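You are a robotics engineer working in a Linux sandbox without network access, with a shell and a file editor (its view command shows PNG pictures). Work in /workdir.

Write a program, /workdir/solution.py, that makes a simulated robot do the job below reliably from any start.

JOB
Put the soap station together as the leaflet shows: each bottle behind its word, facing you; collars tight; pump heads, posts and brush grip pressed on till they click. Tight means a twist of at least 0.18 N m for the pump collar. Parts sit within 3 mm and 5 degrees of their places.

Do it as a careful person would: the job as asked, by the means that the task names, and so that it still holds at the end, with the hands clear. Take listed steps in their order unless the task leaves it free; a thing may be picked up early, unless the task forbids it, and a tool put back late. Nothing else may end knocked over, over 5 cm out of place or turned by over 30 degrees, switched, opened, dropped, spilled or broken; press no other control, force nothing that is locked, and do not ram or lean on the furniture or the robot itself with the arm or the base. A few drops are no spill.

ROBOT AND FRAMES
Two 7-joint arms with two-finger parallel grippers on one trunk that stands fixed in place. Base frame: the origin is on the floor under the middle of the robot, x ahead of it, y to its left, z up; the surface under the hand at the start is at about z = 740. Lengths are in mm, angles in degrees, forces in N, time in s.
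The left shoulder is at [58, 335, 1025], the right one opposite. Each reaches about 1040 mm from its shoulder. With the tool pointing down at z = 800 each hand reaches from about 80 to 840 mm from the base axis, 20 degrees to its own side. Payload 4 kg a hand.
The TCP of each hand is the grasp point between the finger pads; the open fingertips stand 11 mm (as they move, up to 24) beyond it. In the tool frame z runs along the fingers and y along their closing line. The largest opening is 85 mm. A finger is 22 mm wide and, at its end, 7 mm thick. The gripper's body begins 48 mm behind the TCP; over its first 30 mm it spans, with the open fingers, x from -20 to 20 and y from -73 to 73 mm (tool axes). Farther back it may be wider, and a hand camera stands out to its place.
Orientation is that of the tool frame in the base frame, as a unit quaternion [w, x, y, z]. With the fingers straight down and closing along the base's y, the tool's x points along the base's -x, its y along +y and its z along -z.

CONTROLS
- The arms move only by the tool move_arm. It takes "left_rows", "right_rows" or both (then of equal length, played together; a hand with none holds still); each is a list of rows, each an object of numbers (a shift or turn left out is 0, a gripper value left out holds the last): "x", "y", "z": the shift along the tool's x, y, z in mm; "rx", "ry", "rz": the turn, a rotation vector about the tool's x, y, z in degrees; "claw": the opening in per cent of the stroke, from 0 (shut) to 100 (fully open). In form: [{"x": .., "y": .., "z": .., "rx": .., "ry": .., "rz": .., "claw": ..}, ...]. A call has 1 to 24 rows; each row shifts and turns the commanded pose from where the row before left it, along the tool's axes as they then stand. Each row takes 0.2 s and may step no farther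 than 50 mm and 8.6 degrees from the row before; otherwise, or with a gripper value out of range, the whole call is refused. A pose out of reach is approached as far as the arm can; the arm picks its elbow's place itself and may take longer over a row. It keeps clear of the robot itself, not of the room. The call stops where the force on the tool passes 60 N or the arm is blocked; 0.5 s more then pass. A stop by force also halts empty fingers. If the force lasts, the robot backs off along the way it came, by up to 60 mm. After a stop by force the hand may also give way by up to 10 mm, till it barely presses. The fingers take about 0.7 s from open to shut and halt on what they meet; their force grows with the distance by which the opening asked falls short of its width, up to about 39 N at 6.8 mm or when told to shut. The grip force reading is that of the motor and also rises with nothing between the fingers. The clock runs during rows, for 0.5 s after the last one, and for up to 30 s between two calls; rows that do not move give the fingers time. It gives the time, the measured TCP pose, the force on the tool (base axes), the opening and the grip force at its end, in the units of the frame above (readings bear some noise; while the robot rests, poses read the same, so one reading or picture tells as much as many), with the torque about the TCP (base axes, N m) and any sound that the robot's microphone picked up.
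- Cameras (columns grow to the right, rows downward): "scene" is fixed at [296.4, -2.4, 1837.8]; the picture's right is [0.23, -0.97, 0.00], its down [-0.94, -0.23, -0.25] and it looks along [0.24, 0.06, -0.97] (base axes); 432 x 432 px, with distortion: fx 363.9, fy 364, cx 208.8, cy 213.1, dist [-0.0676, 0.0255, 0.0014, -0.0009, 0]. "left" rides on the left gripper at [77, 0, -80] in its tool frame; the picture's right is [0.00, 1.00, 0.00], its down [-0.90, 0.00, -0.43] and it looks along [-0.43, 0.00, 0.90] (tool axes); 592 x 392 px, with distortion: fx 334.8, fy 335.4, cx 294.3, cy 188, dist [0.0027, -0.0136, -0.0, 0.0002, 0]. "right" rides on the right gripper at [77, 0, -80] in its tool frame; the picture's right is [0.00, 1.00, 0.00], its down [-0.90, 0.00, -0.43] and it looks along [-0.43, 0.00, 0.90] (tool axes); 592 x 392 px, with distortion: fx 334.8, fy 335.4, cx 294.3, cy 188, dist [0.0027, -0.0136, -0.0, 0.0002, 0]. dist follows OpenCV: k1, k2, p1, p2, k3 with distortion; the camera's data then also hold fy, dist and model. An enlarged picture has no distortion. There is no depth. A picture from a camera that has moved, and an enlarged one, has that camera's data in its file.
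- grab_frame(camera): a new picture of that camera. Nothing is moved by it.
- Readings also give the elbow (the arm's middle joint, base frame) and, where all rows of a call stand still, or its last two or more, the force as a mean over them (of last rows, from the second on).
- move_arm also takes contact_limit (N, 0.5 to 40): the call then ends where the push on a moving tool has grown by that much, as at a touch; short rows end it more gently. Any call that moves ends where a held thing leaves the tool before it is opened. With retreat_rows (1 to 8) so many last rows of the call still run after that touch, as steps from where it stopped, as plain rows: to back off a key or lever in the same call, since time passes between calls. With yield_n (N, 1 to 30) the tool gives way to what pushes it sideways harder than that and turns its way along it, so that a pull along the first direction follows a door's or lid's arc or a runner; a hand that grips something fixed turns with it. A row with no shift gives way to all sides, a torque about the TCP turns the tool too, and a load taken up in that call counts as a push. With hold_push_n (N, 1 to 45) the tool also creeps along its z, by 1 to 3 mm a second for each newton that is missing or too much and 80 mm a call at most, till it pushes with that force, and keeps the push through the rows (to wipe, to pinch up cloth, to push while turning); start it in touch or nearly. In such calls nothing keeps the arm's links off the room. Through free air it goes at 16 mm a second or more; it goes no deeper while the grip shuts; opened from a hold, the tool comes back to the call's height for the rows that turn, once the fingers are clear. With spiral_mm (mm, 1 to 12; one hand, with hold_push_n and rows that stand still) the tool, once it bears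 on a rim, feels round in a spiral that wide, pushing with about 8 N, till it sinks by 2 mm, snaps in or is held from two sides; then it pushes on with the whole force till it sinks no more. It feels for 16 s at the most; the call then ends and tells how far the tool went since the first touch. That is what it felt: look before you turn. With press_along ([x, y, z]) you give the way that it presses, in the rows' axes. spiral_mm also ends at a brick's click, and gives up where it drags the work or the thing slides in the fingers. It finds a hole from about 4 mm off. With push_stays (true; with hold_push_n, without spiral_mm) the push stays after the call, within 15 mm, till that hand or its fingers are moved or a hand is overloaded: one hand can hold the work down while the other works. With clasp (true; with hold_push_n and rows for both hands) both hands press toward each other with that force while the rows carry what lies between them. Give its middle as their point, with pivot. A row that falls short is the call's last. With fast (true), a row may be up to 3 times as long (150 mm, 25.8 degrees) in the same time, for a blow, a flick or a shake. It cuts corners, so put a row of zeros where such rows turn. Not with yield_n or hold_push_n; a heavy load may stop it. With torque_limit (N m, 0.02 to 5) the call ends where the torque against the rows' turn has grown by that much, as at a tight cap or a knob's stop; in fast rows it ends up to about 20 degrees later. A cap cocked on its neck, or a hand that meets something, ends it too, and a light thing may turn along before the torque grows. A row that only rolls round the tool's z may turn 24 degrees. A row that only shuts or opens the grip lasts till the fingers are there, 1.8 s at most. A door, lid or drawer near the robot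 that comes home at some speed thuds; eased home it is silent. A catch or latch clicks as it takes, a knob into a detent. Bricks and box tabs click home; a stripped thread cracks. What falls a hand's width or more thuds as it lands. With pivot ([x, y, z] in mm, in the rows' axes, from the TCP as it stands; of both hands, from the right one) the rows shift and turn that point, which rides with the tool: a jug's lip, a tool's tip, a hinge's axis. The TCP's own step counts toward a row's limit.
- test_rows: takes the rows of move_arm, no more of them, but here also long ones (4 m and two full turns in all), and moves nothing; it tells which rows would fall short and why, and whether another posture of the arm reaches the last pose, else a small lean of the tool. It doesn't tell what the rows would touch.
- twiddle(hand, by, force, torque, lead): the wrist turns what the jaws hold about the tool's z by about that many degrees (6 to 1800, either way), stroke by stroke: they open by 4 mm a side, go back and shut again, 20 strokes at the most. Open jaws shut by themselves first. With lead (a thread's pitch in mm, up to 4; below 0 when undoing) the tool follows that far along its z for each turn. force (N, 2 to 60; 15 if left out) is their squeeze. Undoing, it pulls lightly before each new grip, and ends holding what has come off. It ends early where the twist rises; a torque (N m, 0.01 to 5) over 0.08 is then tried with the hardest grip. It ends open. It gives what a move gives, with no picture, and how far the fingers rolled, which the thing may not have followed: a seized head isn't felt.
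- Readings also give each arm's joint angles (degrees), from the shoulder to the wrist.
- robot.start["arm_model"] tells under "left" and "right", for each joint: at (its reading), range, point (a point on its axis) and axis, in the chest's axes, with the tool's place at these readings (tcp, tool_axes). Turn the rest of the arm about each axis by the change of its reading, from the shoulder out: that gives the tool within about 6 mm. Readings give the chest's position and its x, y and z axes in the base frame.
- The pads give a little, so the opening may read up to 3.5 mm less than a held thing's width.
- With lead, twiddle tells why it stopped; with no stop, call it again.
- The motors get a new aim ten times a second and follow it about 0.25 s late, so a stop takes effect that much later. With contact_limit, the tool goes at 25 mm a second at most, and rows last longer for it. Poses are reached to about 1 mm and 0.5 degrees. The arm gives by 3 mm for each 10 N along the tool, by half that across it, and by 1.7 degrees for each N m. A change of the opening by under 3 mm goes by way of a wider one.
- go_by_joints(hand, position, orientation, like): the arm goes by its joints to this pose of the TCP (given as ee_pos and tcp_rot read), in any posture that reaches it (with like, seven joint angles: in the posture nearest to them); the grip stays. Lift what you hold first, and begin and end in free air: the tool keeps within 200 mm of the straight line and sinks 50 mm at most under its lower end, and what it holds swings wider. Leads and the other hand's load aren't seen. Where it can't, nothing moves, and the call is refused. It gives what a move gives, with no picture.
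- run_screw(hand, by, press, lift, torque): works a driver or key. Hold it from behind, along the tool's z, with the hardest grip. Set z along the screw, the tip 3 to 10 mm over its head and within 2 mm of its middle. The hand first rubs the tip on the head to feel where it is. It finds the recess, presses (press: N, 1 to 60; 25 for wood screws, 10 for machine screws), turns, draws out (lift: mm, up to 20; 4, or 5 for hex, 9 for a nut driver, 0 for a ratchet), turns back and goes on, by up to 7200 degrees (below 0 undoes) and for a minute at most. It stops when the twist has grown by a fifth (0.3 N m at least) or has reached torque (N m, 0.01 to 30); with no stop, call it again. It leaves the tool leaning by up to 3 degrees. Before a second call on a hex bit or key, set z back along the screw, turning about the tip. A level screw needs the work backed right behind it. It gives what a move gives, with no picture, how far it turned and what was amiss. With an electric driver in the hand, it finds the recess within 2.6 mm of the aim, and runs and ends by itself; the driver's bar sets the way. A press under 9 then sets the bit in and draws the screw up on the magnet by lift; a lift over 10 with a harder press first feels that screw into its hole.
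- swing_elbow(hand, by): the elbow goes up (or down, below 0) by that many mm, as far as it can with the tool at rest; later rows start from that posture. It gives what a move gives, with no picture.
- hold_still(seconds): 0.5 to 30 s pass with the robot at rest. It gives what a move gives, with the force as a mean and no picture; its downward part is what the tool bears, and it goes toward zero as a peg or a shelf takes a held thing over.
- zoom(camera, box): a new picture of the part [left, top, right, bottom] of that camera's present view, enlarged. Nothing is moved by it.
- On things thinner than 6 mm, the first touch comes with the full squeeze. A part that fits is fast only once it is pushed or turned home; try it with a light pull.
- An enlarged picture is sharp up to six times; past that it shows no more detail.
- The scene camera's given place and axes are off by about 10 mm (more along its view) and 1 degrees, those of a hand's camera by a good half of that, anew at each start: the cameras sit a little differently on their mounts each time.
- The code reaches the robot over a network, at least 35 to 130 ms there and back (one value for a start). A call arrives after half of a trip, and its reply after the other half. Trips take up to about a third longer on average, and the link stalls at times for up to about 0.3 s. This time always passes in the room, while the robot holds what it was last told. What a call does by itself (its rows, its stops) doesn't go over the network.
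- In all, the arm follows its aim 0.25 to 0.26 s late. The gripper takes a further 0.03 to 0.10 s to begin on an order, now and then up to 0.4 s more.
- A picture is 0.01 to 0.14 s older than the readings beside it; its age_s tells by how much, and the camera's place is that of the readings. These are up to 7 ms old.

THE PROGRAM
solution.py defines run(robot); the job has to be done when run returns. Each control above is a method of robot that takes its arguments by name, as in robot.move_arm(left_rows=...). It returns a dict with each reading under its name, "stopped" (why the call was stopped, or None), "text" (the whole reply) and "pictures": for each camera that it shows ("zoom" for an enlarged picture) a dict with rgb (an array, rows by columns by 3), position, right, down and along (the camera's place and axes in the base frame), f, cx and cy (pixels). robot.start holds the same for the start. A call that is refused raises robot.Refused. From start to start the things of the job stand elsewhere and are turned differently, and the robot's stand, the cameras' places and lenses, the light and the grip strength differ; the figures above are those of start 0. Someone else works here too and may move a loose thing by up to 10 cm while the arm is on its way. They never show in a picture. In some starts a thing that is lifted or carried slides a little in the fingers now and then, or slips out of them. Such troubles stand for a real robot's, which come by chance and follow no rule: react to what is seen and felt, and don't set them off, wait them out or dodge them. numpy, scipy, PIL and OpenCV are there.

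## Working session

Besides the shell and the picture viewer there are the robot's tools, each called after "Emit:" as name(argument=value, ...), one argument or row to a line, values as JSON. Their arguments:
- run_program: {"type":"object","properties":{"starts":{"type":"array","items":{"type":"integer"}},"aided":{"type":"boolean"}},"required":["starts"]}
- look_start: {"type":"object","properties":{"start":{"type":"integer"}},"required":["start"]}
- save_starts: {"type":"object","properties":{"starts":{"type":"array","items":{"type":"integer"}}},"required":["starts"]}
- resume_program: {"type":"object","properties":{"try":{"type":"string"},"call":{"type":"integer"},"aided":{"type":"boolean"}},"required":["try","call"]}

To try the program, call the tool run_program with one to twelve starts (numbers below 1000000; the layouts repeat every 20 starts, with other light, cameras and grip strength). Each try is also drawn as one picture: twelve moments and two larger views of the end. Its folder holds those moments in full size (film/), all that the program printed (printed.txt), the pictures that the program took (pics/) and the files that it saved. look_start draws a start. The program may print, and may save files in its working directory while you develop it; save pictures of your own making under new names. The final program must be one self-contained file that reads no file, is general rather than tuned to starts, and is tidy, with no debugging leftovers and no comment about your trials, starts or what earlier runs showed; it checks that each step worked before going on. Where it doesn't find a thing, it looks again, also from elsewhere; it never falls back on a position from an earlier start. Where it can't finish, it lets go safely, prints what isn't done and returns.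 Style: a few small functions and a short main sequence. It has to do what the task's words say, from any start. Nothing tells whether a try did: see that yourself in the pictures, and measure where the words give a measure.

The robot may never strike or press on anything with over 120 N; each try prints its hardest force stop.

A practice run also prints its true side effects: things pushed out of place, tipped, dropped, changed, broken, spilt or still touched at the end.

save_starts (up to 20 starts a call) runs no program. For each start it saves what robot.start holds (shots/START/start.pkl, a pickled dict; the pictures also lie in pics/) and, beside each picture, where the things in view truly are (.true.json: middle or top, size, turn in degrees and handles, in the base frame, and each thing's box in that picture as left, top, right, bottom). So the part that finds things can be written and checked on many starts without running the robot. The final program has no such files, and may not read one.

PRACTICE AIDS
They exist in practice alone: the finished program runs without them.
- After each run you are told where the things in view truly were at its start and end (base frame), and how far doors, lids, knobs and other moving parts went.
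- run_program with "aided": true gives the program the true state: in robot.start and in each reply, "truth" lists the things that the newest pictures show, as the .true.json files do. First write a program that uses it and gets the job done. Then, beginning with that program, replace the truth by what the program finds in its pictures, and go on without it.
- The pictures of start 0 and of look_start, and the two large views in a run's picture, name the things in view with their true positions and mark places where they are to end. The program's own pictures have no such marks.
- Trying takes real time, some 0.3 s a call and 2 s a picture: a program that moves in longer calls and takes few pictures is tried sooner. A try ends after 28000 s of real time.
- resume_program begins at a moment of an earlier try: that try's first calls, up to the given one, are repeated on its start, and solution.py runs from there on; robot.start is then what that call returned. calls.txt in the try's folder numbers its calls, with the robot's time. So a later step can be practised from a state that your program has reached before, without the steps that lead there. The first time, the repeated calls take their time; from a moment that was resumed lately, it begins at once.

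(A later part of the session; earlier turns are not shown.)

```bash
cd /workdir && cat src/e_arm.py src/f_bench.py
```

```text
# ---------------------------------------------------------------- moving

def poses_between(start, goal, turn, pace, swing):
    """Poses from start to goal, turning by turn about the vertical and easing in and out."""
    shift = goal[:3, 3] - start[:3, 3]
    lean = step_of(inv(start) @ pose(yaw=-turn) @ goal)[3:]
    count = int(max(norm(shift) / pace, (abs(turn) + norm(lean)) / swing) + 2)
    speed = np.minimum(np.minimum(np.arange(count) + 1, count - np.arange(count)), 2)
    poses = []
    for share in np.cumsum(speed) / speed.sum():
        poses.append(pose(yaw=share * turn) @ start @ nudge(np.r_[0, 0, 0, share * lean]))
        poses[-1][:3, 3] = start[:3, 3] + share * shift
    return poses


def rows_through(poses):
    return [dict(zip(("x", "y", "z", "rx", "ry", "rz"), step_of(inv(a) @ b).tolist())) for a, b in zip(poses, poses[1:])]


class Arm:
    """One arm with its hand and camera.

    T is the measured pose of the TCP and aim the commanded one. load is the thing in the fingers,
    held its pose in the tool frame, sight a view that shows it held so, and origin the pose in which it was taken.
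    """

    def __init__(self, robot, side):
        self.robot, self.side, self.sign = robot, side, 1 if side == "left" else -1
        self.shoulder = np.add(robot.start["chest position"], robot.start["arm_model"][side]["point"][1])
        self.camera_error, self.bias, self.mounts, self.mount = np.eye(4), np.zeros(3), [], None
        self.load, self.held, self.sight, self.origin, self.clicks = None, np.eye(4), None, None, 0
        self.note(robot.start)

    def note(self, reply):
        w, x, y, z = reply[self.side + "_tcp_rot"]
        self.T = self.aim = pose(reply[self.side + "_ee_pos"] + self.bias)
        self.T[:3, :3] = Rotation.from_quat([x, y, z, w]).as_matrix()
        self.clicks += "snap" in reply.get("text", "")
        self.opening, self.joints = reply[self.side + "_grip_width"], reply[self.side + "_joint angles"]
        if self.load:
            self.load.T = self.T @ self.held
        log_reply(self, reply)
        return reply

    def bearing(self, at):
        return np.degrees(np.arctan2(at[1] - self.shoulder[1], at[0] - self.shoulder[0]))

    def wind(self, T):
        """The tool's yaw counted from the way the arm points; the last joint stands at about 160 less this."""
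        return (self.sign * (yaw_of(T) - self.bearing(T[:3, 3])) + 20) % 360 - 20

    def downward(self, at, wind):
        return pose(at, self.bearing(at) + self.sign * wind, 180)

    def strain(self, T):
        """How near the pose is to the ends of the arm's reach and of its last joint."""
        reach, wind = norm(apply(T, (0, 0, -310)) - self.shoulder), self.wind(T)
        if not (280 < reach < 725 and 10 <= wind <= 300):
            return np.inf
        return ((reach - 500) / 225) ** 6 + ((wind - 155) / 145) ** 6

    def vantage(self, target, wind, distance):
        """A pose from which the camera shows the target, leaning no more than the arm's reach asks for."""
        upright = self.downward(target, wind) @ pose((0.34 * distance - 77, 0, 80 - 0.94 * distance))
        hub = pose(target, self.bearing(target))
        poses = {lean: hub @ pose(pitch=lean) @ inv(hub) @ upright for lean in range(-40, 21, 4)}
        return poses[min(poses, key=lambda lean: min(self.strain(poses[lean]), 9) + (lean / 30) ** 2)]

    def path(self, start, goal, pace=45, swing=8.0):
        """Poses from start to goal on which the load goes straight, turning the way that the last joint allows."""
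        wind = self.wind(start)
        if start is self.aim:
            wind += 360 * round((160 - self.joints[6] - wind) / 360)
        turn = self.sign * (self.wind(goal) - wind) + self.bearing(goal[:3, 3]) - self.bearing(start[:3, 3])
        if abs(wrap(turn)) < 10 and norm(goal[:2, 3] - start[:2, 3]) < 30:
            turn = wrap(turn)
        hub = pose(self.held[:3, 3] * (self.load is not None and self.load.kind is BASE))
        return [T @ inv(hub) for T in poses_between(start @ hub, goal @ hub, turn, pace, swing)]

    def can_follow(self, waypoints):
        poses = [self.aim]
        for start, goal in zip([self.aim, *waypoints], waypoints):
            poses += self.path(start, goal, 1e4, 100)[:-1] * int(norm(goal[:2, 3] - start[:2, 3]) > 1) + [goal]
        reply = self.robot.test_rows(**{self.side + "_rows": rows_through(poses)[:24]})
        log("test", self.side, len(poses), reply["text"][:300])
        return self.side + " hand would fall short" not in reply["text"]

    def play(self, rows, **options):
        for first in range(0, len(rows), 24):
            reply = self.note(self.robot.move_arm(**{self.side + "_rows": rows[first:first + 24]}, **options))
            if reply["stopped"] or "out of reach" in reply["text"]:
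                return reply, False
        return reply, True

    def move(self, goal, pace=45, opening=None, **options):
        """Go straight to the goal. The reply tells if something stopped the hand."""
        rows = rows_through([self.aim, *self.path(self.aim, goal, pace, min(8, pace / 4))])
        if opening is not None:
            rows[0]["claw"] = min(100.0, opening / 0.85)
        reply, arrived = self.play(rows, **options)
        log("   move", goal[:3, 3], "err", step_of(inv(goal) @ self.T))
        miss = step_of(inv(goal) @ self.T)
        if arrived and norm(miss) < 3:
            self.aim = goal @ nudge(miss * (0.5 if pace <= 15 else 0.2))
        return reply

    def grip(self, opening):
        aim = self.aim
        self.play([{"claw": min(100.0, opening / 0.85)}])
        self.aim = aim

    def unwind(self, goal):
        """Go to the goal by the joints, into the posture with the elbow up and out."""
        like = [-self.sign * self.bearing(goal[:3, 3]) - 30, 25, -45, 90, 20, 75, 160 - self.wind(goal)]
        x, y, z, w = Rotation.from_matrix(goal[:3, :3]).as_quat().tolist()
        self.note(self.robot.go_by_joints(hand=self.side, position=goal[:3, 3].tolist(), orientation=[w, x, y, z],
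                                          like=[float(angle) for angle in like]))

    def look(self):
        """A new view. The camera's place, which is told more exactly than the TCP's, corrects the latter."""
        picture = self.robot.grab_frame(camera=self.side)["pictures"][self.side]
        if self.mount is None:
            self.mounts.append(inv(self.T) @ camera_pose(picture))
        else:
            shift = (camera_pose(picture) @ inv(self.mount))[:3, 3] - self.T[:3, 3]
            self.bias, self.T, self.aim = self.bias + shift, pose(shift) @ self.T, pose(shift) @ self.aim
            if self.load:
                self.load.T = self.T @ self.held
        log_picture(self, picture)
        return View(picture, self)


# ---------------------------------------------------------------- what is where

BOUNDS = (160, -720), (940, 720)
LOOSE = [TEAL, WHITE, GRATE, RAIL, BRUSH, GRIP, COLLAR, COLLAR, HEAD, HEAD, DIVIDER, INSERT, INSERT, POST, POST]


class Bench:
    """The two arms and all that is known to stand on the table; spots are points well within its edges."""

    def __init__(self, robot):
        self.arms = [Arm(robot, "left"), Arm(robot, "right")]
        self.base, self.loose, self.mounted, self.fixed, self.spots = None, [], [], [], []
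        self.active, self.missing = None, set()

    def things(self, *but):
        return [thing for thing in [self.base, *self.loose, *self.mounted, *self.fixed] if thing and thing not in but]

    def shift(self, thing, T):
        """Note a thing's new pose; what is mounted on the base goes with it."""
        for part in self.mounted * (thing is self.base):
            part.T = T @ inv(thing.T) @ part.T
        thing.T = T

    def top(self, *but):
        """The height at which a hand or its load passes over all but the leaflet."""
        return max([TABLE + 130] + [thing.skin[:, 2].max() for thing in self.things(*but) if thing.kind is not LEAFLET]) + 18

    def use(self, arm):
        """Make room for the arm by parking the other one."""
        if self.active not in (None, arm):
            self.park(self.active)
        self.active = arm

    def park(self, arm):
        self.travel(arm, arm.downward((330, arm.sign * 500, 1060), np.clip(arm.wind(arm.T), 60, 250)))

    def route(self, arm, goal):
        """Waypoints up, across and down that keep hand and load clear of all things. A load goes no higher than need be."""
        body = np.concatenate([hand(40).skin, *([apply(arm.held, arm.load.kind.skin)] if arm.load else [])])
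        floor, things = TABLE + 8 if arm.load and not self.missing else self.top(arm.load) - 12, self.things(arm.load)
        for height in range(780, 1150, 15):
            up, over = (raised(T, max(0, height - T[2, 3])) for T in (arm.aim, goal))
            sweep = (apply(raised(T, -12), body) for T in [up, *arm.path(up, over, 30, 12)])
            if all(points[:, 2].min() > floor and clearance(points, things).min() > 8 for points in sweep):
                break
        return [up, over, goal]

    def travel(self, arm, goal, opening=None):
        for waypoint in self.route(arm, goal):
            if abs(step_of(inv(arm.aim) @ waypoint)).max() > 1:
                reply = arm.move(waypoint, 30 if arm.load else 45, opening)
                check_hold(arm)
                if reply["stopped"]:
                    raise Unfinished("the arm was stopped on its way: " + reply["stopped"])

    def views_of(self, arm, target, winds, distance=430):
        self.use(arm)
        views = []
        for wind in winds:
            self.travel(arm, arm.vantage(target, wind, distance), opening=85)
            views.append(arm.look())
        return views


class Lost(Exception):
    """A thing is not where it was thought to be."""

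    def __init__(self, thing):
        self.thing = thing


def check_hold(arm):
    if arm.load and arm.opening < arm.load.kind.width * 0.7 - 1:
        thing, arm.load = arm.load, None
        raise Lost(thing)


def find_base(views):
    found = Mosaic(views, *BOUNDS).search(BASE, BASE.resting())
    log("base", [round(f[0], 2) for f in found[:3]])
    return Thing(BASE, found[0][1]) if found and found[0][0] > 0.12 else None


def calibrate(arm, views):
    """Find how the arm's camera sits on its mount, from the base as it shows from all sides."""
    arm.mount = nudge(step_of(np.mean(arm.mounts, axis=0)))
    base = find_base(views)
    shares = [fit(base, views, reach=reach, calibrate=True) for reach in (24, 12, 4)] if base else [0]
    log("calibrate", arm.side, np.array(shares) * 100, step_of(arm.camera_error), step_of(base.T))
    if not shares[-1] > 0.6:
        raise Unfinished("I can't make out the base")


def take_stock(bench, views):
    """Find the base, the parts, their holders and the leaflet in the views; tell if all were found."""
    mosaic = Mosaic(views, *BOUNDS)
    bare, area = mosaic.table()
    things = []
    for kind in [BASE, *LOOSE]:
        found = mosaic.search(kind, kind.resting(level=kind.holder), area)
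        log("found", kind_name(kind), [round(float(f[0]), 2) for f in found[:3]], step_of(found[0][1]) if found else None)
        if not found or found[0][0] < 0.15:
            return False
        things.append(Thing(kind, found[0][1]))
        mosaic.explain(things[-1])
    bench.base, *bench.loose = things
    bench.fixed = [holder(HOLDER, INSERT, things), holder(BOARD, POST, things), leaflet(mosaic, bare, bench.base)]
    bench.spots = free_spots(mosaic, bare, things)
    shares = [fit(thing, views, bench.things(thing), reach=5) for thing in things]
    for thing, share in zip(things, shares):
        log_fit("survey", thing, share)
    return all(share > 0.4 for share in shares)


def holder(shape, kind, things):
    """The holder under the two things of a kind. Its x axis points toward the divider."""
    divider, *pair = (thing.T[:2, 3] @ (1, 1j) for thing in things if thing.kind in (DIVIDER, kind))
    near, far = sorted(pair, key=lambda at: abs(at - divider))
    return Thing(shape, pose(((near + far).real / 2, (near + far).imag / 2, TABLE), np.angle(near - far, deg=True)))


def leaflet(mosaic, bare, base):
    """The leaflet leans back from the line behind the base beyond which no table shows."""
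    spots = mosaic.spots(np.arange(bare.size))
    cells = np.flatnonzero(abs(spots - base.T[:2, 3] @ (1, 1j) - 210) < 140)
    line, yaws = 1j * np.arange(-230, 231, 10), np.arange(-16, 17, 2)
    scores = []
    for turn in np.exp(1j * np.radians(yaws)):
        before, behind = (bare.take(mosaic.offsets((line + side) * turn)[:, None] + cells, mode="clip") for side in (-3, 3))
        scores.append(np.where(abs(line) < 215, 1, -1) @ (before - behind))
    yaw, cell = np.unravel_index(np.argmax(scores), np.shape(scores))
    log("leaflet", spots[cells[cell]], yaws[yaw], float(np.max(scores) / 43))
    return Thing(LEAFLET, pose((spots[cells[cell]].real, spots[cells[cell]].imag, TABLE), yaws[yaw], -65))


def free_spots(mosaic, bare, things):
    """Spots of bare table that lie among the things, and so well within its edges."""
    among = np.zeros(bare.shape, np.uint8)
    corners = (np.concatenate([thing.skin[:, :2] for thing in things]) - BOUNDS[0]) / mosaic.CELL
    cv2.fillConvexPoly(among, cv2.convexHull(corners.astype(np.int32)), 1)
    spots = mosaic.spots(np.flatnonzero(cv2.erode(among * (bare > 0.3), np.ones((15, 15)))))
    return spots[(spots.real % 10 == 0) & (spots.imag % 10 == 0)]


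def read_word(bench, bottle, views):
    """Turn the bottle's frame so that its front is the face with the word."""
    faces = [Thing(bottle.kind, bottle.T @ pose(yaw=yaw)) for yaw in (0, 90, 180, 270)]
    arm = min(bench.arms, key=lambda arm: norm(arm.shoulder - bottle.T[:3, 3]))
    winds = [arm.wind(face.T @ pose(yaw=90)) for face in faces]
    for _ in range(5):
        marks = np.array([lettering(face, views, bench.things(bottle)) for face in faces])
        log("word", kind_name(bottle.kind), marks * 100)
        if (marks > 0.08).sum() == 1 or not winds:
            break
        wind = winds.pop(np.argmin(abs(np.array(winds) - arm.wind(arm.T))))
        views = views + bench.views_of(arm, apply(bottle.T, (0, 0, 60)), [np.clip(wind, 25, 285)], 260)
    bottle.T = faces[np.nan_to_num(marks, nan=0.05).argmax()].T


def survey(bench):
    """Look at the base and at each half of the table from all sides, and again if something is missing."""
    views = []
    for arm in bench.arms:
        arm.unwind(arm.vantage((560, arm.sign * 260, TABLE), 30, 430))
        views.append(arm.look())
    bench.park(bench.arms[1])
    for wind in (30, 155, 280):
        views += bench.views_of(bench.arms[0], (590, 0, TABLE), [wind], 450)
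        base = find_base(views)
        if base:
            break
    else:
        raise Unfinished("I don't see the base")
    for arm in bench.arms:
        views += bench.views_of(arm, apply(pose(base.T[:3, 3]), (-50, arm.sign * 320, 0)), (30, 115, 200, 280))
        views += bench.views_of(arm, base.T[:3, 3], (280, 200, 115, 30), 350)
        calibrate(arm, [view for view in views if view.arm is arm])
    for shift in ((-170, 170), (80, 250), (-100, 450), None):
        if take_stock(bench, views):
            break
        if not shift:
            raise Unfinished("I don't see all the parts")
        for arm in bench.arms:
            views += bench.views_of(arm, apply(pose(base.T[:3, 3]), (shift[0], arm.sign * shift[1], 0)), (70, 240), 380)
    for thing in bench.loose:
        if thing.kind.worded:
            read_word(bench, thing, views)


def sightings(bench, thing, views, within):
    """The poses near its last place in which the views show the thing, standing or fallen, each with its share."""
    kind, at = thing.kind, thing.T[:2, 3]
    others = bench.things(thing, *bench.mounted * (thing is bench.base))
    mosaic = Mosaic(views, at - within, at + within)
    for other in others:
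        if other.kind is LEAFLET or other not in bench.fixed and other is not bench.base and fit(
                Thing(other.kind, other.T), views, bench.things(thing, other), 3, (1, 1, 0, 0, 0, 1)) > 0.35:
            mosaic.explain(other)
    rests = {(0, kind.holder), *itertools.product((0, *kind.leans), (0, 12, 34))}
    found = [way for rest in rests for way in mosaic.search(kind, kind.resting(*rest))[:2]]
    for score, T in [(1, thing.T), *sorted(found, key=lambda way: -way[0])[:8]]:
        seen = Thing(kind, T)
        share = fit(seen, views, others, reach=6)
        log_fit(f"again {score:.2f}", seen, share)
        if score > 0.12 and share > 0.5:
            yield share, seen.T


def find_again(bench, thing):
    """Look for a thing that was moved or dropped, ever farther round where it was last seen."""
    at, views = np.r_[thing.T[:2, 3], TABLE], []
    arm = min(bench.arms, key=lambda arm: norm(arm.shoulder - at))
    for winds, distance, within in (((40, 155, 270), 330, 200), ((220, 90), 450, 400)):
        views += bench.views_of(arm, at, winds, distance)
        found = list(sightings(bench, thing, views, within))
        if found:
            bench.shift(thing, max(found, key=lambda way: way[0])[1])
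            if thing.kind.worded and thing.upright:
                read_word(bench, thing, views)
            return
    raise Unfinished("I lost sight of a part")
```

```bash
cd /workdir && cat src/g_plan.py src/h_job.py src/z_dev.py
```

```text
# ---------------------------------------------------------------- choosing grasps

SPARE_TAKING, SPARE_LEAVING = 16, 10


class Carry:
    """A way to move a thing: the arm, the tool's pose in the thing's frame, and the pose in which the thing ends."""

    def __init__(self, arm, thing, hold, goal):
        self.arm, self.thing, self.hold, self.goal = arm, thing, hold, goal


def fingertips_above(T, kind, height):
    """The tool's pose, raised if need be till its fingertips are at that height."""
    corners = [(side, 0, fingertip(kind.width)) for side in (-11, 11)]
    return raised(T, max(0, height - apply(T, corners)[:, 2].min()))


def hover(T, thing):
    return fingertips_above(T, thing.kind, thing.skin[:, 2].max() + 12)


def slant(T):
    """How far the tool leans from straight down; endless if the fingers don't close on a level."""
    return round(180 - lean_of(T)) if abs(T[2, 1]) < 0.05 else np.inf


def holds(thing, steepest):
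    """Poses of the tool, in the thing's frame, in which the fingers can shut on it as it stands or lies."""
    kind, foot = thing.kind, thing.skin[:, 2].min()
    for yaw, tilt in itertools.product(kind.grip_yaws, range(-150, 151, 15)):
        height = kind.grip + abs(6 * np.cos(np.radians(tilt))) + abs(11 * np.sin(np.radians(tilt)))
        T = thing.T @ pose((*kind.grip_at, height), yaw, 180 + tilt) @ pose((0, 0, 6 - fingertip(kind.width)))
        T = fingertips_above(T, kind, foot + 2)
        if slant(T) <= steepest and Thing(hand(kind.width + SPARE_TAKING), T).gap([thing]) > 0.5:
            yield inv(thing.T) @ T


def alike(kind, goal):
    """All the poses in which the thing is as good as at the goal."""
    return [goal @ pose(yaw=yaw) for yaw in range(0, 360, 360 if kind.worded else kind.period or 20)]


def plan(bench, things, goals, steepest=52, lifted=True):
    """The best way to take one of the things to one of the goals, or None if there is none."""
    ways, known = [], {}

    def cramp(T, thing, spare):
        key = thing, spare, tuple(T.round(2).flat)
        if key not in known:
            open_hand = Thing(hand(thing.kind.width + spare), T)
            gap = open_hand.gap(bench.things(thing)) if open_hand.skin[:, 2].min() > TABLE + 1 else 0
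            known[key] = (4 / gap) ** 2 if gap > 1.5 else np.inf
        return known[key]

    for thing in things:
        top = bench.top(thing)
        for arm, hold, goal in itertools.product(bench.arms, holds(thing, steepest), goals):
            ends = [thing.T @ hold, goal @ hold]
            high = [raised(T, top + (max(hold[2, 3], 24) if lifted else 24) - T[2, 3]) for T in ends]
            cost = sum(arm.strain(T) for T in ends + high) / 2
            if cost < np.inf and slant(ends[1]) <= steepest:
                cost += sum((slant(T) / 30) ** 2 for T in ends) / 2
                cost += abs(arm.wind(ends[0]) - arm.wind(ends[1])) / 600 + 0.1 * (arm is not bench.active)
                cost += cramp(ends[0], thing, SPARE_TAKING) + cramp(ends[1], thing, SPARE_LEAVING)
                ways.append((cost, Carry(arm, thing, hold, goal), high))
    ways = sorted((way for way in ways if way[0] < np.inf), key=lambda way: way[0])
    for arm in dict.fromkeys(carry.arm for _, carry, _ in ways):
        bench.use(arm)
        for cost, carry, high in [way for way in ways if way[1].arm is arm][:8]:
            start, end = carry.thing.T @ carry.hold, carry.goal @ carry.hold
            if arm.can_follow(bench.route(arm, start) + ([*high, end] if lifted else [end, high[1]])):
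                log("PLAN", kind_name(carry.thing.kind), arm.side, cost, "tilt", np.degrees(np.arcsin(start[2, 0])), "winds", arm.wind(start), arm.wind(end), "cramp", cramp(start, carry.thing, SPARE_TAKING), cramp(end, carry.thing, SPARE_LEAVING))
                return carry
    return None


def plan_aside(bench, thing, near, keep_off=()):
    """A way to put the thing down on a free spot of the table, as near to the given pose as may be.

    It is stood up if it can stand; one that is upside down is laid on its side first.
    """
    kind, others = thing.kind, [*bench.things(thing), *keep_off]
    rest = kind.resting(kind.leans[0] if kind.leans and (kind.holder or lean_of(thing.T) > 135) else 0)
    room = clearance(np.c_[bench.spots.real, bench.spots.imag, np.full(len(bench.spots), TABLE + 4)], others, 200)
    spots = bench.spots[room > norm(apply(rest, kind.skin)[:, :2], axis=1).max() + 25]
    for _ in range(6):
        if not len(spots):
            break
        spot = spots[abs(spots - near[:2, 3] @ (1, 1j)).argmin()]
        goals = [pose((spot.real, spot.imag, 0), yaw_of(near) + turn) @ rest for turn in range(0, 360, 30)]
        carry = plan(bench, [thing], goals[:1]) or plan(bench, [thing], goals[1:])
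        if carry:
            return carry
        spots = spots[abs(spots - spot) > 60]
    raise Unfinished("I find no free place to put a part down")


def plan_turn(bench):
    """The poses through which the base is slid to turn it round, and the ground that it covers on the way."""
    start, yaw = bench.base.T[:3, 3], yaw_of(bench.base.T)
    skins = [(thing.skin, 100 if thing in bench.fixed or thing.kind.holder else 1) for thing in bench.things(bench.base)]
    ways = []
    for shift in itertools.product(range(-200, 1, 20), range(-80, 81, 20), [0]):
        pivot, home = start + shift, start + np.multiply(shift, min(1, 40 / max(1, norm(shift))))
        ground = [Thing(TURNING_CIRCLE, pose(pivot))]
        ground += [Thing(FOOTPRINT, T) for T in (pose((pivot + start) / 2, yaw), pose(home, -90))]
        cost = sum(weight for skin, weight in skins if clearance(skin, ground).min() < 8)
        ways.append((cost + norm(shift) / 100 + 100 * (home[0] > 690), [pose(pivot, yaw), pose(pivot, -90), pose(home, -90)], ground))
    cost, poses, ground = min(ways, key=lambda way: way[0])
    log("turn", cost, poses[0][:3, 3] - start)
    if cost >= 100:
        raise Unfinished("there is no room to turn the base")
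    return poses, ground


# ---------------------------------------------------------------- handling

def refit(bench, thing, view):
    """Correct a resting thing's place from a close view."""
    seen, turns = Thing(thing.kind, thing.T), bool(thing.kind.period) or not thing.upright
    share = fit(seen, [view], bench.things(thing), 10, (4, 4, 0, 0, 0, 3 * turns))
    log_fit("refit", seen, share)
    if share < 0.4:
        raise Lost(thing)
    if share >= 0.4:
        bench.shift(thing, seen.T)


def take(bench, carry):
    """Look at the thing from close by, and shut the fingers on it."""
    arm, thing = carry.arm, carry.thing
    bench.use(arm)
    bench.travel(arm, hover(thing.T @ carry.hold, thing), opening=thing.kind.width + SPARE_TAKING)
    refit(bench, thing, arm.look())
    grasp = thing.T @ carry.hold
    arm.move(raised(hover(grasp, thing), -6), 15)
    if arm.move(grasp, 8, contact_limit=6)["stopped"]:
        arm.move(hover(grasp, thing), 15)
        raise Lost(thing)
    arm.grip(0)
    if abs(arm.opening - thing.kind.width) > 3.5:
        release(arm, thing)
        raise Lost(thing)
    miss = step_of(inv(arm.T) @ grasp)[:3] * (1, 0, 1)
    arm.load, arm.held, arm.origin = thing, pose(miss) @ inv(carry.hold), thing.T
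    arm.sight = arm.look()


def release(arm, thing):
    arm.load = None
    arm.grip(thing.kind.width + SPARE_LEAVING)
    arm.move(hover(arm.aim, thing), 20)


def seen_in_hand(view, kind, guess, reach=3, freedom=(0.5,) * 6):
    """How well the view shows a thing near a guessed pose in the tool frame, and the pose there that fits."""
    seen = Thing(kind, view.tool @ guess)
    share = fit(seen, [view], (), reach, freedom, frame=view.tool)
    return np.nan_to_num(share), inv(view.tool) @ seen.T


def allow_for_slide(arm, view):
    """Note the load's new pose in the fingers, if the view clearly shows it elsewhere than the earlier one did."""
    kind, down = arm.load.kind, -arm.T[2, :3]
    slides = [pose(depth * down) for depth in range(0, 30, 4)] + [pose(2 * down, pitch=pitch) for pitch in (-16, -8, 8, 16)]
    share, held = max((seen_in_hand(view, kind, slide @ arm.held, 10, (3, 0.5, 3, 0.5, 3, 3)) for slide in slides),
                      key=lambda way: way[0])
    gain = share - seen_in_hand(view, kind, arm.held)[0]
    loss = seen_in_hand(arm.sight, kind, arm.held)[0] - seen_in_hand(arm.sight, kind, held)[0]
    log_fit("hand", Thing(kind, view.tool @ held), share)
    log("   slide", step_of(held @ inv(arm.held)), float(gain), float(loss))
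    if min(gain, loss) > 0.18 and norm(apply(held, kind.skin) - apply(arm.held, kind.skin), axis=1).max() > 3.5:
        log("SLID")
        arm.held, arm.sight = held, view


def bring(bench, arm, goal):
    """Carry the load to just above the goal, and return the view from there."""
    bench.travel(arm, raised(goal, arm.load.kind.entry + 20) @ inv(arm.held))
    view = arm.look()
    allow_for_slide(arm, view)
    return view


def feel_in(arm, goal, click=False):
    """Let the load down into its place; tell if it got home, or clicked if it has to.

    Where it bears on a rim, it is lifted a little and tried at the likeliest spot not yet ruled out.
    """
    spots = np.add.outer(np.arange(-20, 21), 1j * np.arange(-20, 21)).ravel() / 4
    odds, aim, lowest, clicks = np.ones(len(spots)), goal, np.inf, arm.clicks
    entry, force, pace = arm.load.kind.entry, 3.5, 2
    arm.move(raised(goal, entry + 12) @ inv(arm.held), 15)
    for attempt in range(16):
        arm.move(raised(aim, -3 - force / 2) @ inv(arm.held), pace, contact_limit=force)
        check_hold(arm)
        x, y, high = arm.load.T[:3, 3] - goal[:3, 3]
        log("   touch", attempt, np.array([x, y, high]))
        if arm.clicks > clicks if click else abs(high) < 4:
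            return True
        if high < -3:
            break
        if high < lowest - 1.5:
            odds *= np.exp(-abs(spots - complex(x, y)) ** 2 / 4.5)
        else:
            odds *= 1 - 0.9 * np.exp(-abs(spots - complex(x, y)) ** 2 / 1.2)
            aim = pose((spots[odds.argmax()].real, spots[odds.argmax()].imag, 0)) @ goal
            arm.move(raised(aim, high + 2) @ inv(arm.held), 15)
        lowest = min(lowest, high)
        force, pace = (min(14 + attempt, 22), 2) if click else (7 if high < entry - 3 else 4, 1)
    return False


def set_down(bench, arm, goal):
    thing = arm.load
    bring(bench, arm, goal)
    feel_in(arm, goal)
    thing.T = goal
    release(arm, thing)


def put_aside(bench, thing, near, keep_off=()):
    carry = plan_aside(bench, thing, near, keep_off)
    take(bench, carry)
    set_down(bench, carry.arm, carry.goal)
    find_again(bench, thing)


def seat_pose(bench, seat):
    """The pose of a seat, and the thing that bears it: the base, or the part at the foot of the same stack."""
    goal = bench.base.T @ pose(seat)
    for part in bench.mounted:
        if norm(part.T[:2, 3] - goal[:2, 3]) < 8:
            goal[:2, 3] = part.T[:2, 3]
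            return goal, part
    return goal, bench.base


def sits(bench, arm, thing, goal):
    """Tell if the thing shows at the goal, from where the hand is or else from two more sides, and note its yaw."""
    views = [arm.look()]
    for winds in ((), (80, 230)):
        views += bench.views_of(arm, goal[:3, 3], winds, 280)
        guesses = [Thing(thing.kind, goal @ pose(yaw=yaw)) for yaw in ((0, -7, 7, -14, 14) if thing.kind is HEAD else (0,))]
        shares = np.nan_to_num([fit(seen, views, bench.things(thing), 8, (2, 2, 2, 2, 2, 3)) for seen in guesses])
        off = step_of(inv(goal) @ guesses[shares.argmax()].T)
        log_fit("seated", guesses[shares.argmax()], shares.max())
        log("   off its seat", off, shares * 100)
        if shares.max() > 0.4 and norm(off[:3]) < 4 and norm(off[3:5]) < 5:
            thing.T = goal @ pose(yaw=off[5])
            return True
    return False


def put_on(bench, carry, seat):
    """Bring the part to its seat, press it home and see that it stays there."""
    arm, thing = carry.arm, carry.thing
    goal, bearer = seat_pose(bench, seat)
    take(bench, carry)
    view = bring(bench, arm, carry.goal)
    try:
        refit(bench, bearer, view)
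    except Lost:
        raise Lost(bench.base) from None
    goal = seat_pose(bench, seat)[0] @ inv(goal) @ carry.goal
    if not feel_in(arm, goal, thing.kind.click):
        raise Lost(thing)
    release(arm, thing)
    if not sits(bench, arm, thing, goal):
        raise Lost(thing)


# ---------------------------------------------------------------- the steps

def persist(bench, step, *details):
    """Repeat a step till it tells that it is done, and look for whatever goes missing meanwhile."""
    for _ in range(12):
        try:
            put_back(bench)
            while bench.missing:
                find_again(bench, bench.missing.pop())
            if step(bench, *details):
                return
        except Lost as lost:
            log("LOST", kind_name(lost.thing.kind))
            bench.missing.add(lost.thing)
    raise Unfinished("it didn't work in several tries")


def put_back(bench):
    """Return whatever a hand holds to where it was taken."""
    for arm in bench.arms:
        if arm.load:
            set_down(bench, arm, arm.origin)


def clear(bench, ground):
    """Put a part aside that stands on this ground; tell if none is left."""
    for thing in bench.loose:
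        if not thing.kind.holder and clearance(thing.skin, ground).min() < 8:
            put_aside(bench, thing, thing.T, ground)
            return False
    return True


def shift_to(bench, thing, goal, lift, within):
    """Move and turn a thing where it stands, lifting it barely or not at all; tell if it is at the goal."""
    if abs(step_of(inv(goal) @ thing.T)).max() < within:
        return True
    carry = plan(bench, [thing], [goal], lifted=False)
    if not carry:
        raise Unfinished("I can't reach a part to turn it")
    take(bench, carry)
    arm = carry.arm
    for T in (thing.T, goal):
        stopped = arm.move(raised(T, lift) @ inv(arm.held), 20)["stopped"]
        check_hold(arm)
        if stopped:
            break
    arm.move(raised(arm.aim, -lift), 8)
    release(arm, thing)
    thing.T = pose((*thing.T[:2, 3], goal[2, 3]), yaw_of(thing.T))
    refit(bench, thing, arm.look())
    return False


def face_base(bench):
    """Have the words on the base face the robot."""
    if abs(wrap(yaw_of(bench.base.T) + 90)) > 12:
        poses, ground = plan_turn(bench)
        persist(bench, clear, ground)
        for goal in poses:
            persist(bench, shift_to, bench.base, goal, 6, 4)


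def mount(bench, kind, seat):
    """Put a part of this kind on its seat. One that lies, or that no hand can bring in one go, is put down anew first."""
    parts = [thing for thing in bench.loose if thing.kind is kind]
    goal = seat_pose(bench, seat)[0]
    carry = plan(bench, [thing for thing in parts if thing.upright or kind.holder], alike(kind, goal))
    if not carry:
        put_aside(bench, parts[0], pose((430, goal[1, 3] / 2, TABLE), yaw_of(goal)))
        return False
    put_on(bench, carry, seat)
    bench.loose.remove(carry.thing)
    bench.mounted.append(carry.thing)
    return True


def tighten(bench, collar):
    """Screw the collar down with an upright hand; tell if the twist rose to that of a tight collar."""
    carry = plan(bench, [collar], [collar.T], steepest=0, lifted=False)
    if not carry:
        raise Unfinished("I can't reach the collar to turn it")
    take(bench, carry)
    arm = carry.arm
    arm.move(raised(arm.aim, -4), 2, contact_limit=3)
    arm.load = None
    reply = arm.note(arm.robot.twiddle(hand=arm.side, by=1080, lead=3, torque=0.3))
    collar.T = raised(collar.T, -5)
    release(arm, collar)
    return "torque asked for" in reply["text"]


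def point_spout(bench, head):
    return shift_to(bench, head, pose(head.T[:3, 3], yaw_of(bench.base.T)), 0, 2.5)


def assemble(bench, todo):
    """Take the leaflet's steps in their order, striking each off the list when it is done."""
    survey(bench)
    face_base(bench)
    while todo:
        name, kind, seat = todo[0]
        log("STEP", name)
        persist(bench, mount, kind, seat)
        if kind is COLLAR:
            persist(bench, tighten, bench.mounted[-1])
        if kind is HEAD:
            persist(bench, point_spout, bench.mounted[-1])
        todo.pop(0)


def run(robot):
    bench, todo = Bench(robot), list(STEPS)
    try:
        assemble(bench, todo)
    except (Unfinished, robot.Refused) as trouble:
        print(f"Not done: {', '.join(name for name, _, _ in todo)} ({trouble}).")
    try:
        put_back(bench)
        for arm in bench.arms:
            bench.park(arm)
    except (Unfinished, Lost, robot.Refused):
        print("The hands could not be brought clear.")


import pickle, time
np.set_printoptions(precision=1, suppress=True, linewidth=200)
_LOG = open('log.txt', 'w'); _SN = []; _S = dict(t=0, truth=None, tag='')
def log(*a): print(f"{_S['t']:4.0f}", *[f'{x:.2f}' if isinstance(x, float) else x for x in a], file=_LOG, flush=True)
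def kind_name(k): return next(n for n, v in globals().items() if v is k)
def log_reply(arm, r):
    _S['t'] = r['t']; s = arm.side
    extra = [l for l in r['text'].split('\n') if not l.startswith(('t:', 'right_', 'left_', 'chest', 'left joints', 'right joints'))]
    log('   ', s[0], arm.T[:3, 3], 'F', np.array(r[s + '_force']), 'w', arm.opening, 'j', np.round(arm.joints).astype(int), extra or '')
def log_picture(arm, pic):
    _SN.append(dict(tag=_S['tag'], side=arm.side, pic=pic, T=arm.T.copy(), w=arm.opening, truth=_S['truth'], cal=arm.camera_error.copy(), t=_S['t']))
    with open('snaps.pk', 'ab') as f: pickle.dump(_SN[-1], f)
    log('picture', len(_SN) - 1)
_N = {'soap station base': BASE, 'sponge grate': GRATE, 'sponge divider': DIVIDER, 'brush head': BRUSH, 'brush grip': GRIP, 'white soap bottle': WHITE, 'teal soap bottle': TEAL, 'pump insert': INSERT, 'pump collar': COLLAR, 'pump head': HEAD, 'rail post': POST, 'cloth rail': RAIL}
def log_fit(tag, thing, share):
    k = thing.kind; c = apply(thing.T, (0, -14.6 * (k is HEAD), k.height / 2))
    tr = [t for s in (_SN if tag == 'survey' else _SN[-1:]) for t in s['truth'] or [] if _N.get(t['name']) is k]
    t = min(tr, key=lambda t: norm(c - t['centre'])) if tr else None
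    log('FIT', tag, kind_name(k), f'{share:.2f}', c, f'yaw {yaw_of(thing.T):.1f} tilt {np.degrees(np.arccos(min(1, thing.T[2, 2]))):.1f}', *(['| off', c - t['centre'], 'true yaw', t['yaw'], 'tilt', t['tilt']] if t else []))
    with open('snaps.pk', 'ab') as f: pickle.dump(dict(fit=tag, kind=kind_name(k), T=thing.T.copy(), share=share, n=len(_SN) - 1), f)
class _Spy:
    def __init__(s, r): s.r = r; s.start = r.start; s.Refused = r.Refused
    def __getattr__(s, n):
        def f(**kw):
            r = getattr(s.r, n)(**kw)
            if n == 'grab_frame': _S['truth'] = r.get('truth')
            return r
        return f
_run = run
def run(robot):
    t0 = time.process_time(); _run(_Spy(robot)); log('cpu', time.process_time() - t0)
```

```bash
cd /workdir; ls; ls runs | tail -30; cat dev/lg.py; cat dev/sub.py
```

```text
build.sh
dev
mont.py
pics
runs
shots
solution.py
src
start0
013_start43
013_start58
014_start40
015_start40
016_start62
016_start64
016_start65
016_start66
016_start67
016_start69
016_start70
016_start71
016_start72
016_start73
016_start76
016_start79
017_start83
017_start84
017_start89
017_start90
017_start91
017_start92
017_start93
017_start94
017_start95
017_start96
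017_start97
017_start99
018_start0
019_start0
#!/usr/bin/env python3
# brief log: lg.py run [from] [to] [drop-regex] ; env V=1 shows moves too
import sys,re,os,glob
run=glob.glob(f'/workdir/runs/*{sys.argv[1]}')[-1] if not os.path.isdir(sys.argv[1]) else sys.argv[1]
a=float(sys.argv[2]) if len(sys.argv)>2 else 0; b=float(sys.argv[3]) if len(sys.argv)>3 else 1e9; drop=sys.argv[4] if len(sys.argv)>4 else None
V=os.environ.get('V'); K=os.environ.get('K')
for l in open(run+'/log.txt'):
    try: t=float(l.split()[0])
    except: continue
    if not a<=t<=b: continue
    l=re.sub(r' +',' ',l.strip()).replace('[ ','[').replace('np.float64','')
    l=re.sub(r'; the commanded pose now lies[^\'"]*','',l).replace('the force on the tool changed by as much as was asked','TOUCH')
    l=re.sub(r'stopped in row \d+ \(\w+ hand\): ','',l)
    if not V:
        if re.match(r'\d+ (move|picture) ',l) or 'every row is in reach' in l: continue
        if re.match(r'\d+ [lr] \[',l):
            if "['" not in l and '["' not in l: continue
            l=re.sub(r' j \[[^\]]*\]','',l)
            if re.search(r"\[['\"]TOUCH['\"]\]$",l): continue
    if drop and re.search(drop,l): continue
    if K and not re.search(K,l): continue
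    print(l[:int(os.environ.get('W',190))])
def sub(f,a,b):
    f='/workdir/src/'+f; s=open(f).read(); assert s.count(a)==1,(f,a,s.count(a)); open(f,'w').write(s.replace(a,b))
def tail(f,marker,new):
    f='/workdir/src/'+f; s=open(f).read(); open(f,'w').write(s[:s.index(marker)]+new)
def func(f,name,new,indent=''):
    """replace def/class `name` by new"""
    import re
    f='/workdir/src/'+f; s=open(f).read()
    m=re.search(r'^'+indent+r'(def|class) '+name+r'\b.*?(?=^\n*'+(indent+r'(def |@)|^\n*' if indent else '')+r'[^\s]|\Z)',s[:] ,re.S|re.M)
    i=m.start(); body=s[i:].split('\n'); n=1
    while n<len(body) and (not body[n].strip() or body[n].startswith(indent+' ')): n+=1
    while not body[n-1].strip(): n-=1
    open(f,'w').write(s[:i]+new.strip('\n')+'\n'+'\n'.join(body[n:]))
```

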